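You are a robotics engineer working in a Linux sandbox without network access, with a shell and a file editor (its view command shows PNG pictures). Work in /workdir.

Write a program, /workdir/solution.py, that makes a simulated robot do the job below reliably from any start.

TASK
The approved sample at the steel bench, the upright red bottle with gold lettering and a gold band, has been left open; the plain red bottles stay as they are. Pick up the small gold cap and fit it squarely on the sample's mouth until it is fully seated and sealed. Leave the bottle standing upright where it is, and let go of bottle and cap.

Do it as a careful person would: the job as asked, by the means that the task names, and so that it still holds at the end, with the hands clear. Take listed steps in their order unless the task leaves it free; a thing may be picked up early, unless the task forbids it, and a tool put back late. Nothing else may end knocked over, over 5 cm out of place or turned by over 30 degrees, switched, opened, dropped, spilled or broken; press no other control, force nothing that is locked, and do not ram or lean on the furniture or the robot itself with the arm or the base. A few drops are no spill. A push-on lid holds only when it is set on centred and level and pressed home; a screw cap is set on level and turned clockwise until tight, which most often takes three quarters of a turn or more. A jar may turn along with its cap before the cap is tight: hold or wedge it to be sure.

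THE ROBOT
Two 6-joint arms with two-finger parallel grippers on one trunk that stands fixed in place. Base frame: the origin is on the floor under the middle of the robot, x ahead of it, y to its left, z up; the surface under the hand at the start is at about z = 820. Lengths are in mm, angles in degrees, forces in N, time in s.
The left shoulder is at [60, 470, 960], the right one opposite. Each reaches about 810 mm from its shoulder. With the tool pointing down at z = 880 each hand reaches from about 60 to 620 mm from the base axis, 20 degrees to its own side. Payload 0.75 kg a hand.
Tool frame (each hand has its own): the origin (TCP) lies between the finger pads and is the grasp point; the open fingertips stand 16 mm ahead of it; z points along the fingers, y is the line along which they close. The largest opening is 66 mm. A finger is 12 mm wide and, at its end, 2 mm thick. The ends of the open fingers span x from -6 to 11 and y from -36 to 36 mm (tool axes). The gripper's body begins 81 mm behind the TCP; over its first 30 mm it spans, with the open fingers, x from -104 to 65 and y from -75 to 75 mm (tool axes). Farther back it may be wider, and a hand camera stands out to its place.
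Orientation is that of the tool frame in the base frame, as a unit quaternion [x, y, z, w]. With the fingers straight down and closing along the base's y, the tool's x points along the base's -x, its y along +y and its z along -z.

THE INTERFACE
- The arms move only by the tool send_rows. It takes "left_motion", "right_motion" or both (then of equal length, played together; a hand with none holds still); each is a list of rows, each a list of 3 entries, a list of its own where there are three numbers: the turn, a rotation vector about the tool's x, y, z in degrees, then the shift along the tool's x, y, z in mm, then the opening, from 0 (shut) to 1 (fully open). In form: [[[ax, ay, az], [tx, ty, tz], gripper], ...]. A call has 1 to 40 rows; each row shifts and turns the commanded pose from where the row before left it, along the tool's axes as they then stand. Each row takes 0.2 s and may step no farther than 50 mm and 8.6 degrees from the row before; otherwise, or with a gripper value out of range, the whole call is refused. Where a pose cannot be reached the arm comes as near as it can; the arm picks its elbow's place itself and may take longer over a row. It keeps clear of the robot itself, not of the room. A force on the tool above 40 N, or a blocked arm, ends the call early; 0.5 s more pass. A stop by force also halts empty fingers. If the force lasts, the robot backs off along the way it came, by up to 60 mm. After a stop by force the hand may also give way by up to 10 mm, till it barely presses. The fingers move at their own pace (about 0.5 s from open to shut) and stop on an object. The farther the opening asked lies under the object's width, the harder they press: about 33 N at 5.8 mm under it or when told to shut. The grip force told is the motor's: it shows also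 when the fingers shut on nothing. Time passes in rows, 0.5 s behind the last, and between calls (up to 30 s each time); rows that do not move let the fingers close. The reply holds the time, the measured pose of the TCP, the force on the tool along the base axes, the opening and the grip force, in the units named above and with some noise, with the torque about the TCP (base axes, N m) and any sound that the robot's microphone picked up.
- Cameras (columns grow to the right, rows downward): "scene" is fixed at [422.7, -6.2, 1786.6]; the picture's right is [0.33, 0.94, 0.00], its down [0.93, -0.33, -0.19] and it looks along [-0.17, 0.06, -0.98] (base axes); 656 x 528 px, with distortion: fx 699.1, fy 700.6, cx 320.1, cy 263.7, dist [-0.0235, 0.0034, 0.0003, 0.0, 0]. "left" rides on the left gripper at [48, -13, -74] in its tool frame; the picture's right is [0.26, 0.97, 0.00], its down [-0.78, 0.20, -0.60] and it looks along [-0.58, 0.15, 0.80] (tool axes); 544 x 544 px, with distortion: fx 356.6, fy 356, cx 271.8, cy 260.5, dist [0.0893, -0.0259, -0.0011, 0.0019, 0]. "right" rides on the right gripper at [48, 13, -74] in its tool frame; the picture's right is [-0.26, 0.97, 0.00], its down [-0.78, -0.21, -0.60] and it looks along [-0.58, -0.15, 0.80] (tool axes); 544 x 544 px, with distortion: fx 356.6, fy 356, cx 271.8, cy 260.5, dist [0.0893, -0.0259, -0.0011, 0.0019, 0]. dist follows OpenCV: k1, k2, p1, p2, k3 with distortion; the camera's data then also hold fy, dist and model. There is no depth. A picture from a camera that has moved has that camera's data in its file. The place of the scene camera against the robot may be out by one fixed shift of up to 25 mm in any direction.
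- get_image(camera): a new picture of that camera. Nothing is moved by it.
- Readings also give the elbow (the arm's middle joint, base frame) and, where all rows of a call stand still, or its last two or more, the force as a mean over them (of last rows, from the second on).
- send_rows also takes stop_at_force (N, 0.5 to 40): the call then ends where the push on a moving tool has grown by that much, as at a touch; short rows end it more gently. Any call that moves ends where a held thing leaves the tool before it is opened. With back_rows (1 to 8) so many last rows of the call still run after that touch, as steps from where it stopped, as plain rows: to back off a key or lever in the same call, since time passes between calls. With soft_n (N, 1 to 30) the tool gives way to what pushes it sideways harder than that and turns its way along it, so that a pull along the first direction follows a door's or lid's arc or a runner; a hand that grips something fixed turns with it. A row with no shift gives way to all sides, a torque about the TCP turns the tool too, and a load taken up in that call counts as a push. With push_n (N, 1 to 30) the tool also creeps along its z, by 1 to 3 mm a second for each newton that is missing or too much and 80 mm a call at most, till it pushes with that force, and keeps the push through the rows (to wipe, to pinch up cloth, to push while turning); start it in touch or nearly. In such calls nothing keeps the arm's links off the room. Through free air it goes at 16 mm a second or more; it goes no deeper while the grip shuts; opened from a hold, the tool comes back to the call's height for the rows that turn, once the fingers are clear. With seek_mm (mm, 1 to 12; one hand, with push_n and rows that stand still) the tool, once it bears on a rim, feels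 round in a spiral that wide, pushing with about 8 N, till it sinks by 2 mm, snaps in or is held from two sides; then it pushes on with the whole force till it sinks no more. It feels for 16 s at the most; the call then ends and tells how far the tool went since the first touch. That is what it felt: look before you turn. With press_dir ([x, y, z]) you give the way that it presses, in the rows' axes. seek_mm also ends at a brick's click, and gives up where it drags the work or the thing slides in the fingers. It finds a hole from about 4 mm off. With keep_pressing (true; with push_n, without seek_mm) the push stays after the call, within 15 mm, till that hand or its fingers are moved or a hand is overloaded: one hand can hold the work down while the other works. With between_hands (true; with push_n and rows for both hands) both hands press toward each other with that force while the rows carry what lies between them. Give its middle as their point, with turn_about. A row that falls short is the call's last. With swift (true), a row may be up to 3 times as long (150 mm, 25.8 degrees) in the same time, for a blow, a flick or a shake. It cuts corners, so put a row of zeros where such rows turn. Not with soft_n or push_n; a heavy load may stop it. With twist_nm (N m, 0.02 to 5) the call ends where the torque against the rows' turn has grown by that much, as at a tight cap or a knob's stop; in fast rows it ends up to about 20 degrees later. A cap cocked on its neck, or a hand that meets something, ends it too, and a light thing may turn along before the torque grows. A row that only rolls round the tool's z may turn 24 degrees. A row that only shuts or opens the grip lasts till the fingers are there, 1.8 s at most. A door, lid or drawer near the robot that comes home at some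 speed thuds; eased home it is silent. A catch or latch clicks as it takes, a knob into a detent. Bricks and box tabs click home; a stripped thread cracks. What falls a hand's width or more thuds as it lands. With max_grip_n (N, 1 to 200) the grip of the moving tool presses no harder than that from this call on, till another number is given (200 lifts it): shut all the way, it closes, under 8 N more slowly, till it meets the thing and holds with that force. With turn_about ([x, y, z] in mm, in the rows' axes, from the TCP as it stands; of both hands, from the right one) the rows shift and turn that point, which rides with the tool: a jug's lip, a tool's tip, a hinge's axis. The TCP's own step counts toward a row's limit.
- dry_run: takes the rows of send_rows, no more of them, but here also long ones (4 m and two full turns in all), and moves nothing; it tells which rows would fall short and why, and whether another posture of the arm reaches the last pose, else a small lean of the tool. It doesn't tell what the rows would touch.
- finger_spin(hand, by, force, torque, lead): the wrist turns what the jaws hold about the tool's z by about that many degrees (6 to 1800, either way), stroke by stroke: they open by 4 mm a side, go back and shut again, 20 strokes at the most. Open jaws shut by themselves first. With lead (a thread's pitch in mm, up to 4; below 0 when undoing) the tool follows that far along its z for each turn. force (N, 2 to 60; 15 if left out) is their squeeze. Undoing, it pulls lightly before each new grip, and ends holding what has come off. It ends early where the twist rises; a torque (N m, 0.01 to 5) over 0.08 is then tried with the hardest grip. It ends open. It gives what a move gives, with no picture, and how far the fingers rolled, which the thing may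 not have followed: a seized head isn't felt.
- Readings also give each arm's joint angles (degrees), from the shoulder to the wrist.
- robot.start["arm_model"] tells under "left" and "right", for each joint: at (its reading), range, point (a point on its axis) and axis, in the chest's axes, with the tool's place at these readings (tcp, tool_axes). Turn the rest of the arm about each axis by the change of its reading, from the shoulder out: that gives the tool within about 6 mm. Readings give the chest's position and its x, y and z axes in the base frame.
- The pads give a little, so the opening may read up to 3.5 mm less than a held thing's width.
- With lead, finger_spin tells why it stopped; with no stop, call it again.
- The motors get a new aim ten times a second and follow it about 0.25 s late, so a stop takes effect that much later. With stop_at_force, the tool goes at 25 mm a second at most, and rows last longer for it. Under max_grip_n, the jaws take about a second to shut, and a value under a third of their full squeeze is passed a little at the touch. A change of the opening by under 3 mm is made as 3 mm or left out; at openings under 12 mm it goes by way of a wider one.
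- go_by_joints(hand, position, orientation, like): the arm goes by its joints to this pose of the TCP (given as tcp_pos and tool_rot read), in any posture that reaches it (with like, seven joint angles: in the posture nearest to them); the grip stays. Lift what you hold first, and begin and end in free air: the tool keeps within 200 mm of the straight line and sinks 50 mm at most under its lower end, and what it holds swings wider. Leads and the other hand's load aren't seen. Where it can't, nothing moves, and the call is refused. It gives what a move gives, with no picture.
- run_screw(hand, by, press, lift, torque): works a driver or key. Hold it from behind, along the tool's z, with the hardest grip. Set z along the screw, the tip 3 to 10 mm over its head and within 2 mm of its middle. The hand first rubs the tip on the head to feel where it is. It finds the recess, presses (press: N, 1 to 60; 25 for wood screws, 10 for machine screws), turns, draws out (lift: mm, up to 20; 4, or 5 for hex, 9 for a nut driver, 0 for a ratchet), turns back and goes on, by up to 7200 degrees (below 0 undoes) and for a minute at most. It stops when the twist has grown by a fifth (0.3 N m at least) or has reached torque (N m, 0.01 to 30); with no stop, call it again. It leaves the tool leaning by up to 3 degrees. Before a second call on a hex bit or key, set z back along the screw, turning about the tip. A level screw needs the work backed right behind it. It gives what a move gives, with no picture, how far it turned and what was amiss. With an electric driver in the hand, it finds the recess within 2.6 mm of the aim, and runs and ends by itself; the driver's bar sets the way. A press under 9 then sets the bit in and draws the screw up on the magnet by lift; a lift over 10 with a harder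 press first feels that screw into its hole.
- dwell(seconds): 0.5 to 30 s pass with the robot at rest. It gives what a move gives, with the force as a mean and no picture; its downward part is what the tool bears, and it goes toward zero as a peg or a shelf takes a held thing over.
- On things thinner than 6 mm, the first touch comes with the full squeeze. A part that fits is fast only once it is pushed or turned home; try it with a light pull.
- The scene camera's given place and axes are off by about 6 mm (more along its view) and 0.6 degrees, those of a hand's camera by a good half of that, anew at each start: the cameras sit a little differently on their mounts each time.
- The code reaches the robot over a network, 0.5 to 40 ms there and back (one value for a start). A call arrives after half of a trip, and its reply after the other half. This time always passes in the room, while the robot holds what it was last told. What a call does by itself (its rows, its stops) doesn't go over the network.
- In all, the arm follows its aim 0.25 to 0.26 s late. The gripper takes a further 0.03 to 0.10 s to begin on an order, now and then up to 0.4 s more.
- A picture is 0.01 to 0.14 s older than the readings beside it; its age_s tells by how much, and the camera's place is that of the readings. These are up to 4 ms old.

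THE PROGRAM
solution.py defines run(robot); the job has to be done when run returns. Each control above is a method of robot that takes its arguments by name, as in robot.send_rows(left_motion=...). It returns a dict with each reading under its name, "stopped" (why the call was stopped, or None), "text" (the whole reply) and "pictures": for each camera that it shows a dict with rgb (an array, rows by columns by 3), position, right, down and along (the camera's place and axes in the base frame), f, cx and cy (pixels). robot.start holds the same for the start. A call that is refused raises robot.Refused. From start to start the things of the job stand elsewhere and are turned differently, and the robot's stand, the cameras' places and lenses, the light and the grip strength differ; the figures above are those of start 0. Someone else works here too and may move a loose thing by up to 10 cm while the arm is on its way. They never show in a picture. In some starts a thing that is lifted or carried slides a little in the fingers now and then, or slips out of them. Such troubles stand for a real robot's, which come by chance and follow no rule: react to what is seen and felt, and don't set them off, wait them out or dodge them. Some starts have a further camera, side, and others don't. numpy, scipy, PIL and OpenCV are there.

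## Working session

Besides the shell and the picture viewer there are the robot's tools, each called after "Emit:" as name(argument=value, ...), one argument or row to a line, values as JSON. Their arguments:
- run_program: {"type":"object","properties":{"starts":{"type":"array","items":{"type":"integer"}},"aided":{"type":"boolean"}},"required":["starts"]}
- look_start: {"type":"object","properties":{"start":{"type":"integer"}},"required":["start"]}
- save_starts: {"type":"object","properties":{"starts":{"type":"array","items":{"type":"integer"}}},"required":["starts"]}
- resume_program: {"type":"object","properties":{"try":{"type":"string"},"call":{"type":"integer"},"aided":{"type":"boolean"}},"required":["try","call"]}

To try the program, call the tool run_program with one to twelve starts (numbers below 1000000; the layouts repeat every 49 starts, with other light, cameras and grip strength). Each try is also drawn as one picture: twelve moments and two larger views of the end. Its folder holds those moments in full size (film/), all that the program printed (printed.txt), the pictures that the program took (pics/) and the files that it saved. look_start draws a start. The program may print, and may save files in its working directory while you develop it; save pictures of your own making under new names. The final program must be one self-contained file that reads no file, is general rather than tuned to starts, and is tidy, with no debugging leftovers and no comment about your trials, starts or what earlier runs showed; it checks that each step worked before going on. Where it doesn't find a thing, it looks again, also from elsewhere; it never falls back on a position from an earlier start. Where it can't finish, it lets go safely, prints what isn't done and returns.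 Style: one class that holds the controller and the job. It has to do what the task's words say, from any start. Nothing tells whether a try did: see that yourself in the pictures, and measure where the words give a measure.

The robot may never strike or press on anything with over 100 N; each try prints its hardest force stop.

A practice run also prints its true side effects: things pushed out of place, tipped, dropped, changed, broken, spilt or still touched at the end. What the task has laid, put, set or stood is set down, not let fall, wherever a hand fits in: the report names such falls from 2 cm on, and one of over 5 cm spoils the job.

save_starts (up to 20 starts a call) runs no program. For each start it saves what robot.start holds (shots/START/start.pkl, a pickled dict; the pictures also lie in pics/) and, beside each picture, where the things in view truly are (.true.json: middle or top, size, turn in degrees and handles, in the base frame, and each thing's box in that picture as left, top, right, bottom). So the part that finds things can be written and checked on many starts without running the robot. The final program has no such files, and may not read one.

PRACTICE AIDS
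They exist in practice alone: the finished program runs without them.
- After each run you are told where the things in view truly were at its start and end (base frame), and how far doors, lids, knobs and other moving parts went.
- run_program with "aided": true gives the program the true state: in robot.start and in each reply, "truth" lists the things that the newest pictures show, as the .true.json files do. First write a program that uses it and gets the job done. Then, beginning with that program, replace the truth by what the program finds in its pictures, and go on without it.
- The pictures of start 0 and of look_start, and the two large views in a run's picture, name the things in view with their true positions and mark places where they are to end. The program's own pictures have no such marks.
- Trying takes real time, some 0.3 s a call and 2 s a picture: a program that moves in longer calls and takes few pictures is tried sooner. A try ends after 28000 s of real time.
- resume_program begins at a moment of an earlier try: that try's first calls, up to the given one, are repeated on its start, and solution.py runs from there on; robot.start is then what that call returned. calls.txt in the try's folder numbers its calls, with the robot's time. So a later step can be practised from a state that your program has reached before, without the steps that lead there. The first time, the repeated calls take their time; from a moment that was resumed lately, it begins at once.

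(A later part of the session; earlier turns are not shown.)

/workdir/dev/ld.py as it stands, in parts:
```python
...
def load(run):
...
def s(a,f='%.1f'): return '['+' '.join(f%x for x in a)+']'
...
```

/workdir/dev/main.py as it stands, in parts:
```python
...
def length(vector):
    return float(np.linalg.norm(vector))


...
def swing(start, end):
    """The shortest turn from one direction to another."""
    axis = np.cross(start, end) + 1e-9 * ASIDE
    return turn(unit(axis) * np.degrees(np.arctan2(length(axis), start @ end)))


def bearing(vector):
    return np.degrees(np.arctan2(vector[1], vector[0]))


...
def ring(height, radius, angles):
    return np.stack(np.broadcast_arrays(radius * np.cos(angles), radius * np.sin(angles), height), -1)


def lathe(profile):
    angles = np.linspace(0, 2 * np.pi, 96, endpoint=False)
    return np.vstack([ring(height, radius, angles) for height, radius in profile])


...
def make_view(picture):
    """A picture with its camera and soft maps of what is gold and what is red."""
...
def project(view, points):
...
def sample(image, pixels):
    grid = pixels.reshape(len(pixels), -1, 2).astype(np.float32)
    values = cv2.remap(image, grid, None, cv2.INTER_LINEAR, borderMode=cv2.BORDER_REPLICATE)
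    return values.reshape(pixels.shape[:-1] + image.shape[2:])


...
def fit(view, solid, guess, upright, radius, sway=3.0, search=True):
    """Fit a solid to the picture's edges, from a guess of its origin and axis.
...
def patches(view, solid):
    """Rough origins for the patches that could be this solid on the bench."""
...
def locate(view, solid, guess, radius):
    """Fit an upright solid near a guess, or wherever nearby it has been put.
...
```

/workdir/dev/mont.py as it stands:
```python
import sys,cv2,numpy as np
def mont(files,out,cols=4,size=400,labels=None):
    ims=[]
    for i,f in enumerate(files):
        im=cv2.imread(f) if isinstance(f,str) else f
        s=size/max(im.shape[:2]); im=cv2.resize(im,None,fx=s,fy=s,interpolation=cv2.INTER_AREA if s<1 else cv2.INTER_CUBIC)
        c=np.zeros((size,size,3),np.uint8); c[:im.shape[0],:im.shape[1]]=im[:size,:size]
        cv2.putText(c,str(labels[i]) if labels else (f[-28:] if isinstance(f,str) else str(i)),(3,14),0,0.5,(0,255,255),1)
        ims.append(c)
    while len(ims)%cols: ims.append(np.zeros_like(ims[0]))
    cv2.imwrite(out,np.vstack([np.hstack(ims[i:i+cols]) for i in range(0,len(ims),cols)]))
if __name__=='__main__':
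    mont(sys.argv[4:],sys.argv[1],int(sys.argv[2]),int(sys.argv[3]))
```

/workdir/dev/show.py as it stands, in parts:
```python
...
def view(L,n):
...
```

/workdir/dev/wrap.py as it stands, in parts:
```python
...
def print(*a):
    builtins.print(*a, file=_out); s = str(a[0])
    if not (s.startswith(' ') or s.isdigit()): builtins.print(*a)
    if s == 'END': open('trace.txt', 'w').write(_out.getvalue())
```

View /workdir/runs/022_start8/film.png

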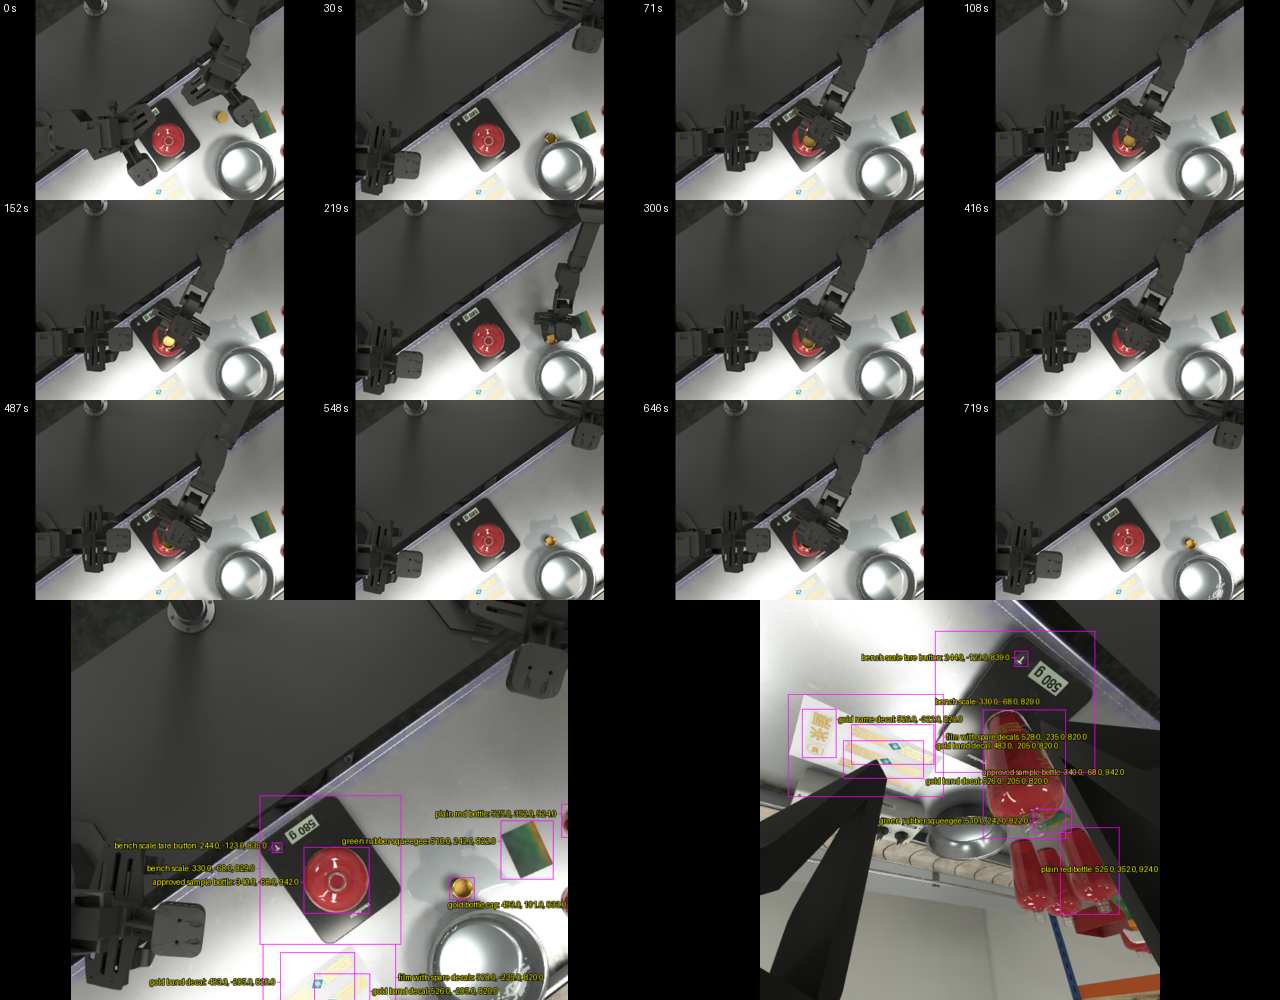

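```bash
cd /workdir && python dev/ld.py runs/017_start81 12 30 | cut -c1-260 | grep -v " red "; for r in 1 2 22 3; do echo == $r; python dev/ld.py runs/022_start$r 18 42 | grep " l gold" | cut -c1-100; done
```

```text
12 l move<rise [348.4 142.8 1107.2] F[-1 1 -10] L-9 w66 lag[0.0 -1.8 -1.0 -0.1 0.3 0.0] T[60.0 200.0 -226.5] 0 0
13 l move<travel [265.7 167.8 1111.4] F[3 -3 -5] L-6 w66 lag[-0.1 -1.8 -0.7 0.0 0.2 -0.1] T[60.0 200.0 -226.5] 0 0
14 l move<travel [265.5 169.5 1041.0] F[7 -12 5] L2 w66 lag[0.1 -1.3 -0.3 0.1 0.2 0.1] T[60.0 200.0 -226.5] 0 0
   15 l gold [490.2 44.9 836.4] ax[-6.7 -1.9] 0.89
   15 l gold [484.8 44.5 864.0] ax[1.7 -2.3] 0.23
16 l move<rise [264.4 170.3 1110.4] F[-9 12 -11] L-4 w66 lag[-0.1 0.2 -1.0 -0.1 0.2 0.2] T[60.0 200.0 -226.5] 0 0
17 l move<travel [352.2 123.6 1107.7] F[-11 12 -10] L-5 w66 lag[-0.2 -0.0 -1.1 -0.1 -0.1 0.1] T[60.0 200.0 -226.5] 0 0
18 l move<travel [351.6 120.9 907.7] F[3 -2 7] L7 w66 lag[-0.1 -0.1 0.0 -0.1 -0.1 -0.0] T[60.0 200.0 -226.5] 0 0
   19 l gold [461.9 34.2 827.6] ax[-6.6 -2.2] 0.83
   19 l gold [461.5 31.7 842.8] ax[-1.0 -2.2] 0.23
20 l move<approach [424.7 74.6 884.6] F[-12 10 2] L-1 w66 lag[-0.1 -0.2 -0.8 -0.2 -0.5 0.4] T[60.0 200.0 -226.5] 0 0
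   21 l gold [454.8 35.3 823.5] ax[-6.1 -2.9] 0.78
   21 l gold [452.9 33.6 843.4] ax[-1.2 -2.0] 0.10
22 l move<approach [443.2 49.2 858.4] F[-10 13 4] L1 w66 lag[-0.3 -0.2 -0.7 -0.1 -0.7 0.3] T[60.0 200.0 -226.5] 0 0
   23 l gold [453.8 34.4 823.5] ax[-6.0 -2.9] 0.78
   23 l gold [452.2 31.9 847.5] ax[0.1 -0.7] 0.07
24 l move<pick [453.1 35.1 845.4] F[-12 14 2] L-1 w66 lag[-0.2 -0.2 -0.9 -0.0 0.0 0.2] T[60.0 200.0 -226.5] 0 0
25 l set_opening<pick [453.0 35.0 845.3] F[-11 12 3] L0 w35 lag[-0.2 -0.2 -0.9 0.1 0.1 0.1] T[61.0 202.0 -224.5] 6 0
26 l move<hand_over [451.7 37.3 868.1] F[-2 1 -9] L-9 w35 lag[0.0 -2.6 -1.1 0.0 0.1 -0.1] T[58.0 203.0 -201.5] 6 0
27 l Jmove<set_down [371.0 69.1 866.7] F[9 -13 -6] L-4 w35 lag[-0.1 -2.5 0.6 -0.2 -0.8 -0.2] T[-20.0 235.0 -203.5] 5 0
28 l Jlower<set_down [370.7 69.5 866.4] F[0 -5 5] L5 w35 lag[0.0 -0.3 -0.1 0.1 0.0 -0.2] T[-20.0 235.0 -203.5] 5 0
29 l Jlower<set_down [370.3 70.1 864.9] F[2 -2 5] L6 w35 lag[0.0 -0.1 -0.1 0.2 0.4 -0.2] T[-20.0 236.0 -204.5] 5 0
== 1
   31 l gold [517.4 148.3 832.7] ax[-0.6 -5.8] 0.60
   31 l gold [569.6 116.0 827.4] ax[-0.2 -0.5] 0.06
   33 l gold [519.2 143.3 830.6] ax[-1.2 -0.6] 0.42
   33 l gold [519.8 138.6 859.0] ax[-0.1 -0.3] 0.06
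   33 l gold [519.3 143.3 830.5] ax[-1.2 -0.7] 0.42
   33 l gold [520.2 138.3 858.9] ax[-0.1 -0.2] 0.06
== 2
   31 l gold [429.5 98.7 823.2] ax[0.2 -3.1] 0.79
   31 l gold [430.7 96.4 836.7] ax[1.2 -2.5] 0.25
   33 l gold [423.4 91.1 822.8] ax[-2.1 -2.2] 0.79
   33 l gold [427.6 86.2 849.5] ax[-0.4 -3.4] 0.12
   35 l gold [426.4 95.2 823.5] ax[-3.5 -1.8] 0.77
   35 l gold [437.8 84.7 850.4] ax[-1.8 -2.9] 0.15
   39 l gold [427.7 96.5 1077.4] ax[-2.5 -2.8] 0.80
== 22
   30 l gold [387.9 189.9 826.9] ax[1.6 0.6] 0.81
   30 l gold [390.1 188.5 840.2] ax[1.8 0.1] 0.22
   32 l gold [381.4 188.0 827.5] ax[2.1 -1.0] 0.72
   32 l gold [371.2 196.3 860.1] ax[0.5 -0.8] 0.09
   34 l gold [385.6 191.5 826.4] ax[-0.9 0.3] 0.64
   34 l gold [396.5 184.5 850.2] ax[-0.4 0.3] 0.10
   38 l gold [386.4 191.0 1083.2] ax[-2.9 2.0] 0.73
   41 l gold [360.4 32.9 1074.2] ax[-1.6 2.6] 0.76
== 3
   20 l gold [388.3 88.0 1086.2] ax[-2.4 0.2] 0.69
   36 l gold [325.0 58.2 826.0] ax[0.8 -0.7] 0.74
   36 l gold [330.3 50.6 847.5] ax[-0.6 -6.3] 0.15
   38 l gold [313.0 52.1 826.2] ax[0.1 0.7] 0.62
   38 l gold [323.3 34.8 846.9] ax[0.4 -0.5] 0.14
   40 l gold [318.7 55.5 824.9] ax[-1.6 -0.1] 0.66
   40 l gold [321.8 52.7 851.1] ax[-1.4 -0.8] 0.09
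```

```bash
cd /workdir && python dev/ld.py runs/017_start81 48 70 | cut -c1-300 | grep -v " red " | grep -v gold; cat > dev/ends.py <<'E'
from show import *
ims=[];labels=[]
for arg in sys.argv[1:]:
    run,ns=arg.split(':');L,F=load('runs/'+run)
    for n in map(int,ns.split(',')):
        v=view(L,n);f=[f for f in F if f['n']==n][0]['out']
        c=M.project(v,f['origin']+[0,0,13]);d=np.linalg.norm(f['origin']-v.origin);h=int(34*356/d)
        im=cv2.copyMakeBorder(cv2.imread(L[n]['file']),h,h,h,h,cv2.BORDER_CONSTANT)
        x,y=c.astype(int);ims.append(cv2.resize(im[y:y+2*h,x:x+2*h],(240,240),interpolation=cv2.INTER_CUBIC));labels.append('%s:%d'%(run[4:],n))
mont(ims,'dev/m1.png',6,240,labels)
E
python dev/ends.py 022_start8:31,33,35 022_start2:31,33,35 022_start22:30,32,34 022_start3:36,38,40 022_start1:31,33,10 022_start8:10,12,14 022_start2:10,12,14 022_start22:10,12,14
```

```text
49 r move<approach [384.5 70.5 853.5] F[-9 -18 4] L1 w66 lag[-0.0 -0.4 -0.6 0.2 -0.3 -0.1] T[-19.0 237.0 -226.5] 0 0
51 r move<pick [395.4 83.9 842.1] F[-10 -19 4] L1 w66 lag[-0.1 -0.3 -1.2 0.0 0.3 -0.1] T[-19.0 237.0 -226.5] 0 0
52 r set_opening<pick [395.6 83.9 842.3] F[-10 -19 3] L-1 w34 lag[0.0 -0.3 -1.1 -0.1 0.1 -0.5] T[-18.0 236.0 -225.5] 0 0
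53 r move<rise [376.5 48.0 961.2] F[-1 -2 -1] L-1 w0 lag[0.5 -16.0 -7.6 -1.9 20.5 -1.4] T[-35.0 211.0 -226.5] 0 0 stopped in row 5 (right hand): the held thing left the tool; the commanded pose is now the measured one
54 r let_go<stand_clear [376.5 47.9 961.2] F[-2 -4 -6] L-6 w0 lag[-0.0 -0.9 -0.7 -0.2 -0.0 -0.1] T[-35.0 211.0 -226.5] 0 0
55 r set_opening<let_go [376.6 47.8 961.3] F[2 3 -5] L-6 w66 lag[-0.0 -0.9 -0.7 -0.4 -0.0 0.1] T[-35.0 211.0 -226.5] 0 0
56 r move<let_go [377.3 48.7 1000.8] F[1 1 -8] L-8 w66 lag[-0.0 -1.4 -0.8 -0.3 0.3 -0.1] T[-35.0 211.0 -226.5] 0 0
57 r move<rise [352.2 3.6 1114.0] F[3 5 -6] L-7 w66 lag[0.3 -1.0 -1.1 -0.2 0.4 -0.2] T[-35.0 211.0 -226.5] 0 0
58 r move<travel [232.6 -267.2 1145.4] F[4 8 5] L-0 w66 lag[0.8 0.1 -0.3 0.2 0.7 -1.3] T[-35.0 211.0 -226.5] 0 0
60 r move<travel [291.5 -221.0 1103.9] F[-1 1 8] L6 w66 lag[0.3 1.3 -0.1 0.1 0.3 -0.9] T[-35.0 211.0 -226.5] 0 0
   capped False square False lettering 0.198
63 r move<travel [256.5 -53.5 1110.0] F[-6 -18 -12] L-5 w66 lag[-0.0 1.1 -1.1 -0.0 0.7 -0.1] T[-35.0 211.0 -226.5] 0 0
64 r move<travel [275.4 -18.1 903.9] F[0 1 6] L6 w66 lag[-0.1 1.3 -0.1 0.2 -0.1 -0.0] T[-35.0 211.0 -226.5] 0 0
66 r move<approach [335.7 23.9 874.9] F[-5 -16 4] L1 w66 lag[0.3 1.0 -0.7 0.1 0.0 0.1] T[-35.0 211.0 -226.5] 0 0
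68 r move<approach [361.9 47.8 850.2] F[-9 -18 3] L-1 w66 lag[-0.2 0.7 -0.2 0.1 0.1 -0.0] T[-35.0 211.0 -226.5] 0 0
```

View /workdir/dev/m1.png

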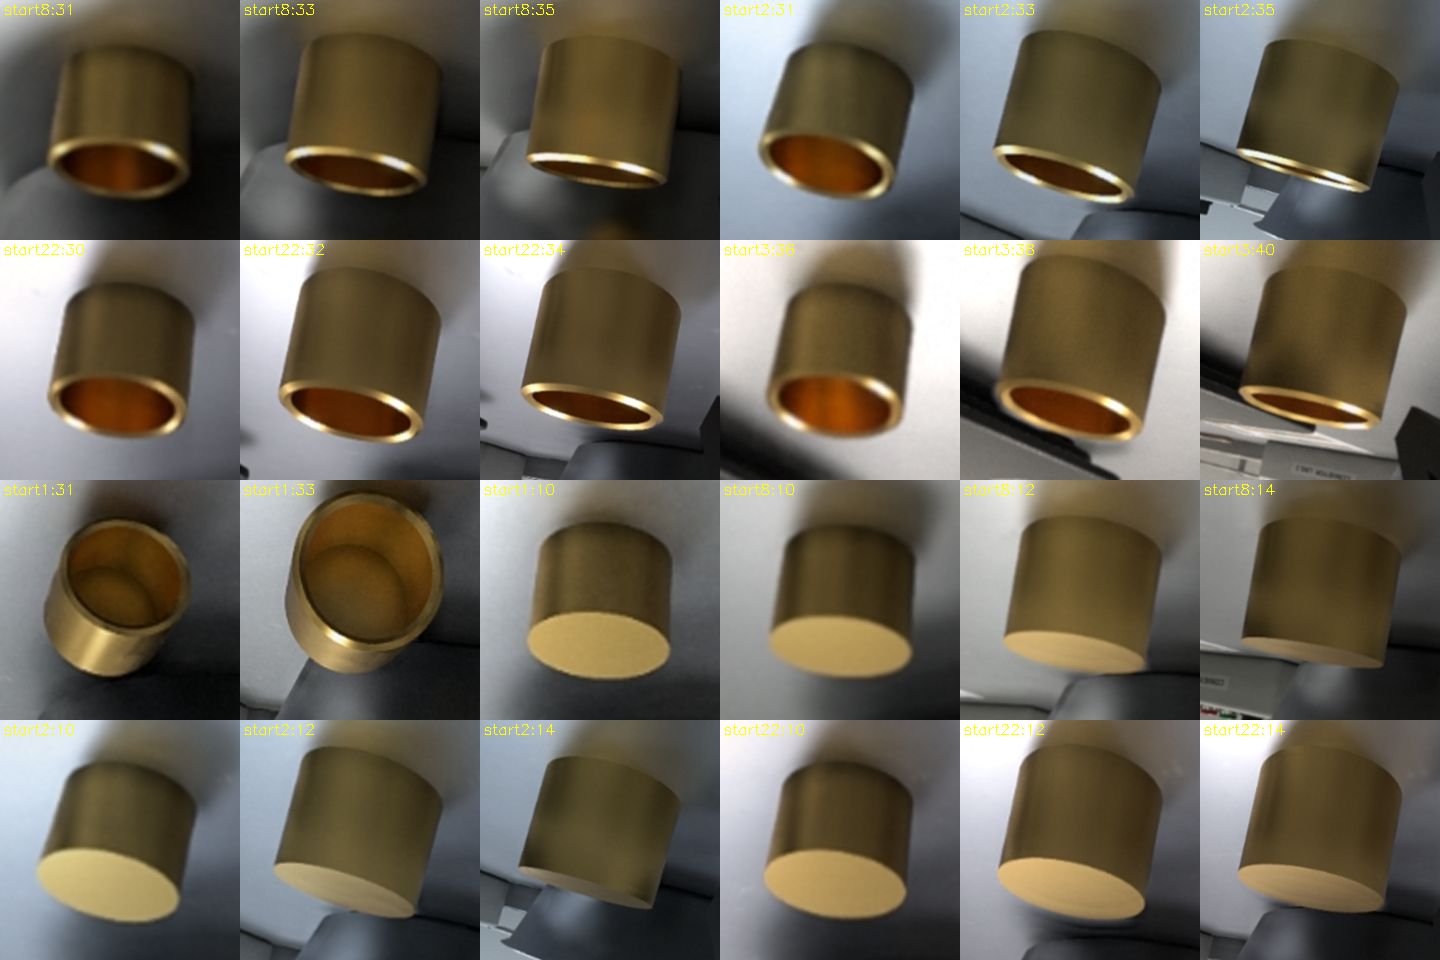

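```bash
cd /workdir && ls shots | wc -l && cat > dev/hi.py <<'E'
from show import *
import json
rows=[]
for d in sorted(glob.glob('shots/*'),key=lambda s:int(s.split('/')[1])):
    st=pickle.load(open(d+'/start.pkl','rb'))
    T=None
    for f in glob.glob(d+'/pics/*.true.json'):
        t=json.load(open(f));t=t.get('things',t) if isinstance(t,dict) else t
        for o in t:
            if o['name']=='gold bottle cap': T=np.array(o['centre'])-[0,0,13.5]
    if T is None: continue
    v=M.make_view(st['pictures']['left'])
    f=M.fit(v,M.CAP,T,M.UP,50);g=M.locate(v,M.CAP,T,50)
    print(d[6:],'d%.0f'%M.length(T-v.origin),s(M.project(v,T),'%.0f'),'%.2f'%f.support,g and '%.2f %.0f '%(g.support,g.evidence)+s(g.origin-T,'%.0f'),end=' | ')
E
python dev/hi.py
```

```text
40
0 d470 [258 219] 0.41 None | 1 d498 [267 250] 0.48 0.47 40 [-1 8 -3] | 2 d465 [261 215] 0.44 None | 3 d442 [252 173] 0.62 0.62 62 [16 -10 1] | 4 d446 [229 176] 0.57 0.57 58 [-3 13 2] | 5 d598 [-191 41] 0.00 None | 6 d442 [234 166] 0.40 None | 7 d433 [257 151] 0.57 0.56 60 [10 16 13] | 8 d446 [273 181] 0.39 None | 9 d493 [248 247] 0.43 0.45 38 [29 -13 -1] | 10 d476 [252 227] 0.43 None | 11 d487 [213 235] 0.47 0.46 41 [3 0 -1] | 12 d462 [253 207] 0.41 None | 13 d448 [260 185] 0.43 None | 14 d448 [273 186] 0.43 None | 15 d498 [242 251] 0.49 0.48 43 [5 -30 0] | 16 d445 [263 180] 0.44 None | 17 d500 [224 250] 0.48 0.47 43 [-41 -25 -10] | 18 d468 [238 213] 0.36 None | 19 d487 [222 238] 0.57 0.57 51 [-4 -2 1] | 20 d469 [269 219] 0.38 None | 22 d452 [237 187] 0.47 0.46 47 [7 -19 10] | 23 d451 [228 186] 0.68 0.68 66 [7 8 -4] | 24 d466 [264 215] 0.42 None | 25 d475 [273 225] 0.46 0.46 41 [23 -6 -2] | 26 d434 [245 153] 0.51 0.50 54 [-6 -8 4] | 27 d476 [247 226] 0.38 None | 28 d490 [246 243] 0.44 None | 29 d478 [234 229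] 0.43 None | 30 d469 [211 209] 0.46 0.47 46 [-3 -14 3] | 31 d598 [-191 37] 0.00 None | 33 d449 [269 187] 0.42 None | 34 d478 [270 229] 0.48 0.47 42 [-6 1 -1] | 35 d499 [266 254] 0.44 0.45 37 [18 36 -9] | 36 d463 [258 208] 0.41 None | 37 d604 [-203 28] 0.00 None | 38 d473 [238 220] 0.44 None | 39 d474 [212 218] 0.42 None | 
```

```bash
cd /workdir && python dev/show.py runs/022_start7 45 52 42 && python - <<'E'
import sys; sys.path.insert(0,'dev')
from show import *
L,F=load('runs/022_start7')
for n in (30,33,35,42,45):
    v=view(L,n);print(n,[ (s(p,'%.0f'),s(M.project(v,p),'%.0f')) for p in M.patches(v,M.CAP)])
E
```

```text
30 []
33 [('[757 -350 820]', '[191 418]')]
35 [('[488 -331 820]', '[104 187]'), ('[898 1304 820]', '[527 503]')]
42 []
45 [('[483 -332 820]', '[289 194]'), ('[710 -278 820]', '[304 313]')]
```

View /workdir/dev/m1.png

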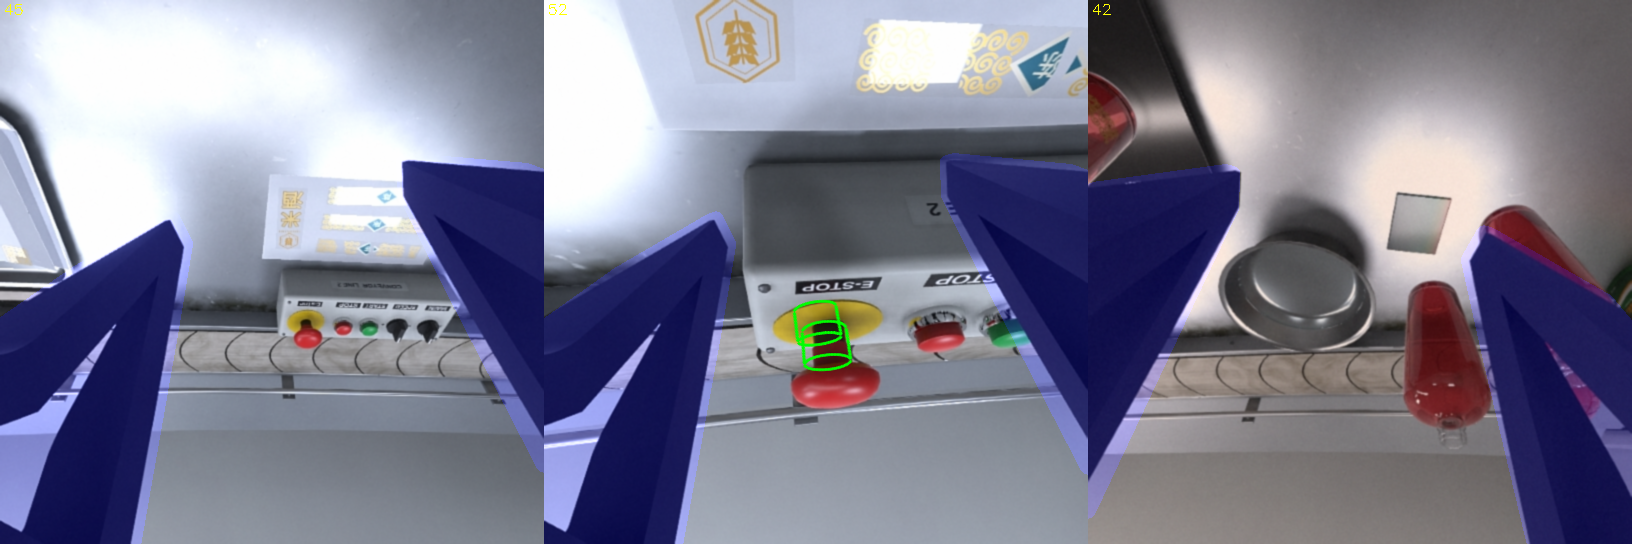

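```bash
cd /workdir && cat > dev/fl.py <<'E'
from show import *
def hollow(view,cap):
    axes=M.swing(M.UP,cap.axis)
    ang=np.radians(M.bearing((view.origin-cap.origin)@axes)+np.linspace(-50,50,20))
    out=[]
    for P in (M.lathe([(27,4),(27,9)]),M.ring(14,18.5,ang)):
        sh=np.log(M.sample(view.rgb,M.project(view,cap.origin+P@axes.T))+8)
        out.append(np.median(sh[:,0]-sh[:,2]))
    return out[0]-out[1]
rows=[]
for run in sorted(sum([glob.glob('runs/'+a) for a in sys.argv[1:]],[])):
    try: L,F=load(run)
    except Exception: continue
    seen=set()
    for f in F:
        if f['by']=='locate' and f['solid']=='gold' and f['n'] not in seen:
            seen.add(f['n']);v=view(L,f['n']);o=M.locate(v,M.CAP,f['guess'],f['radius']) or M.SimpleNamespace(**f['out'])
            mid=f['guess']+18.5*M.UP
            ly=max((M.fit(v,M.CAP,mid-13.5*a,a,f['radius'],10) for a in M.ring(0,1,np.radians(range(0,180,30)))),key=lambda x:x.support)
            rows.append((run[5:],f['n'],M.length(o.origin-v.origin),o.origin[2],L[f['n']]['cap']['tilt'],o.support,ly.support,hollow(v,o),ly.axis[2]))
pickle.dump(rows,open('dev/fl.pkl','wb'))
A=np.array([r[2:] for r in rows])
for name,m in (('up',A[:,2]<20),('lying',abs(A[:,2]-90)<20),('down',A[:,2]>160)):
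    for a,b in((0,125),(125,200),(200,320),(320,900)):
        k=m&(A[:,0]>a)&(A[:,0]<=b)
        if k.any(): print(name,a,b,k.sum(),'sup',s(np.percentile(A[k,3],[0,5,50,100]),'%.2f'),'ly',s(np.percentile(A[k,4],[0,50,100]),'%.2f'),'diff',s(np.percentile(A[k,3]-A[k,4],[0,5,50]),'%.2f'),'hollow',s(np.percentile(A[k,5],[0,50,100]),'%.2f'))
E
time python dev/fl.py '017*' '019*' '021*' '022*'
```

```text
up 0 125 51 sup [0.65 0.72 0.77 0.83] ly [0.37 0.44 0.52] diff [0.26 0.28 0.33] hollow [-0.49 -0.26 -0.12]
up 125 200 80 sup [0.31 0.74 0.82 0.92] ly [0.31 0.50 0.59] diff [-0.02 0.24 0.32] hollow [-0.68 -0.13 0.04]
up 200 320 84 sup [0.08 0.28 0.86 0.92] ly [0.09 0.64 0.73] diff [-0.35 -0.26 0.22] hollow [-0.53 -0.06 0.29]
up 320 900 7 sup [0.32 0.40 0.91 0.93] ly [0.63 0.84 0.85] diff [-0.31 -0.23 0.07] hollow [-0.76 -0.01 0.02]
lying 125 200 4 sup [0.42 0.42 0.43 0.43] ly [0.78 0.79 0.80] diff [-0.37 -0.37 -0.36] hollow [-0.93 -0.92 -0.91]
lying 200 320 4 sup [0.57 0.57 0.59 0.60] ly [0.84 0.85 0.85] diff [-0.28 -0.28 -0.25] hollow [-1.07 -1.06 -1.00]
down 0 125 16 sup [0.64 0.64 0.74 0.79] ly [0.39 0.45 0.47] diff [0.18 0.20 0.29] hollow [0.09 0.87 1.28]
down 125 200 16 sup [0.62 0.69 0.78 0.81] ly [0.43 0.52 0.54] diff [0.17 0.19 0.25] hollow [0.83 1.14 1.46]
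down 200 320 25 sup [0.31 0.31 0.74 0.85] ly [0.49 0.64 0.71] diff [-0.24 -0.23 0.12] hollow [-0.68 1.54 2.10]
down 320 900 3 sup [0.45 0.46 0.48 0.50] ly [0.45 0.46 0.49] diff [-0.01 -0.01 0.01] hollow [-1.03 -0.96 -0.78]
real	5m6.606s
user	4m44.735s
sys	0m22.844s
```

```bash
cd /workdir && python - <<'E'
import pickle
R=pickle.load(open('dev/fl.pkl','rb'))
for r in R:
    if r[0]=='022_start7' and r[1]>60: continue
    if r[5]<0.62 or r[5]-r[6]<0.1 or (r[4]<20 and r[7]>0.1) or (r[4]>160 and r[7]<0.7): print(r[0],r[1],'d%.0f z%.0f tilt%d sup%.2f ly%.2f hol%.2f az%.2f'%r[2:])
E
```

```text
017_start81 120 d196 z888 tilt0 sup0.31 ly0.33 hol-0.01 az0.02
017_start81 133 d290 z810 tilt0 sup0.28 ly0.63 hol-0.05 az0.19
017_start81 149 d197 z889 tilt0 sup0.31 ly0.31 hol0.00 az-0.07
017_start81 159 d205 z837 tilt0 sup0.09 ly0.16 hol0.01 az-0.01
017_start81 166 d291 z810 tilt0 sup0.30 ly0.59 hol-0.20 az-0.03
017_start81 182 d245 z877 tilt0 sup0.31 ly0.37 hol0.07 az0.07
017_start81 192 d219 z831 tilt0 sup0.09 ly0.14 hol0.26 az-0.17
017_start81 199 d324 z794 tilt0 sup0.32 ly0.63 hol-0.28 az-0.22
017_start81 215 d242 z879 tilt0 sup0.35 ly0.32 hol0.10 az0.14
017_start81 225 d214 z830 tilt0 sup0.09 ly0.09 hol0.29 az-0.02
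017_start81 244 d239 z881 tilt0 sup0.34 ly0.30 hol0.04 az-0.16
017_start81 254 d201 z837 tilt0 sup0.08 ly0.14 hol0.02 az-0.13
017_start81 261 d284 z812 tilt0 sup0.29 ly0.60 hol-0.08 az0.27
017_start81 277 d243 z880 tilt0 sup0.30 ly0.32 hol-0.03 az0.04
017_start81 302 d197 z888 tilt0 sup0.32 ly0.31 hol0.03 az-0.09
017_start81 315 d287 z810 tilt0 sup0.28 ly0.61 hol-0.03 az0.03
017_start81 331 d206 z887 tilt0 sup0.31 ly0.29 hol0.01 az0.13
017_start81 344 d307 z801 tilt0 sup0.32 ly0.61 hol-0.25 az-0.17
019_start58 14 d465 z831 tilt0 sup0.91 ly0.84 hol0.02 az-0.29
019_start60 14 d433 z819 tilt0 sup0.92 ly0.85 hol0.01 az-0.24
021_start683904 14 d436 z822 tilt0 sup0.93 ly0.85 hol-0.01 az-0.25
022_start1 31 d231 z833 tilt90 sup0.60 ly0.84 hol-1.06 az-0.09
022_start1 33 d164 z831 tilt90 sup0.42 ly0.78 hol-0.91 az-0.07
022_start1 43 d232 z833 tilt90 sup0.59 ly0.84 hol-1.06 az-0.09
022_start1 45 d163 z830 tilt90 sup0.43 ly0.79 hol-0.92 az-0.07
022_start1 55 d232 z834 tilt90 sup0.60 ly0.85 hol-1.07 az-0.10
022_start1 57 d165 z831 tilt90 sup0.43 ly0.80 hol-0.93 az-0.08
022_start1 67 d230 z833 tilt90 sup0.57 ly0.85 hol-1.00 az-0.10
022_start1 69 d164 z831 tilt90 sup0.43 ly0.80 hol-0.91 az-0.08
022_start2 35 d117 z824 tilt180 sup0.77 ly0.47 hol0.09 az0.05
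022_start2 322 d118 z824 tilt180 sup0.79 ly0.47 hol0.44 az0.05
022_start3 162 d235 z825 tilt180 sup0.74 ly0.65 hol1.92 az-0.00
022_start3 314 d238 z825 tilt180 sup0.73 ly0.65 hol2.10 az-0.00
022_start3 460 d239 z825 tilt180 sup0.74 ly0.64 hol1.98 az-0.01
022_start5 14 d417 z809 tilt0 sup0.56 ly0.63 hol-0.76 az-0.44
022_start7 38 d282 z811 tilt180 sup0.32 ly0.54 hol-0.16 az0.17
022_start7 47 d289 z809 tilt180 sup0.32 ly0.54 hol-0.22 az0.19
022_start7 52 d318 z816 tilt180 sup0.48 ly0.49 hol-0.68 az0.01
022_start8 35 d116 z822 tilt180 sup0.73 ly0.45 hol0.63 az-0.08
022_start8 321 d115 z822 tilt180 sup0.74 ly0.44 hol0.47 az-0.04
022_start9 14 d465 z831 tilt0 sup0.92 ly0.85 hol0.01 az-0.28
022_start9 45 d254 z825 tilt0 sup0.81 ly0.59 hol0.10 az0.25
```

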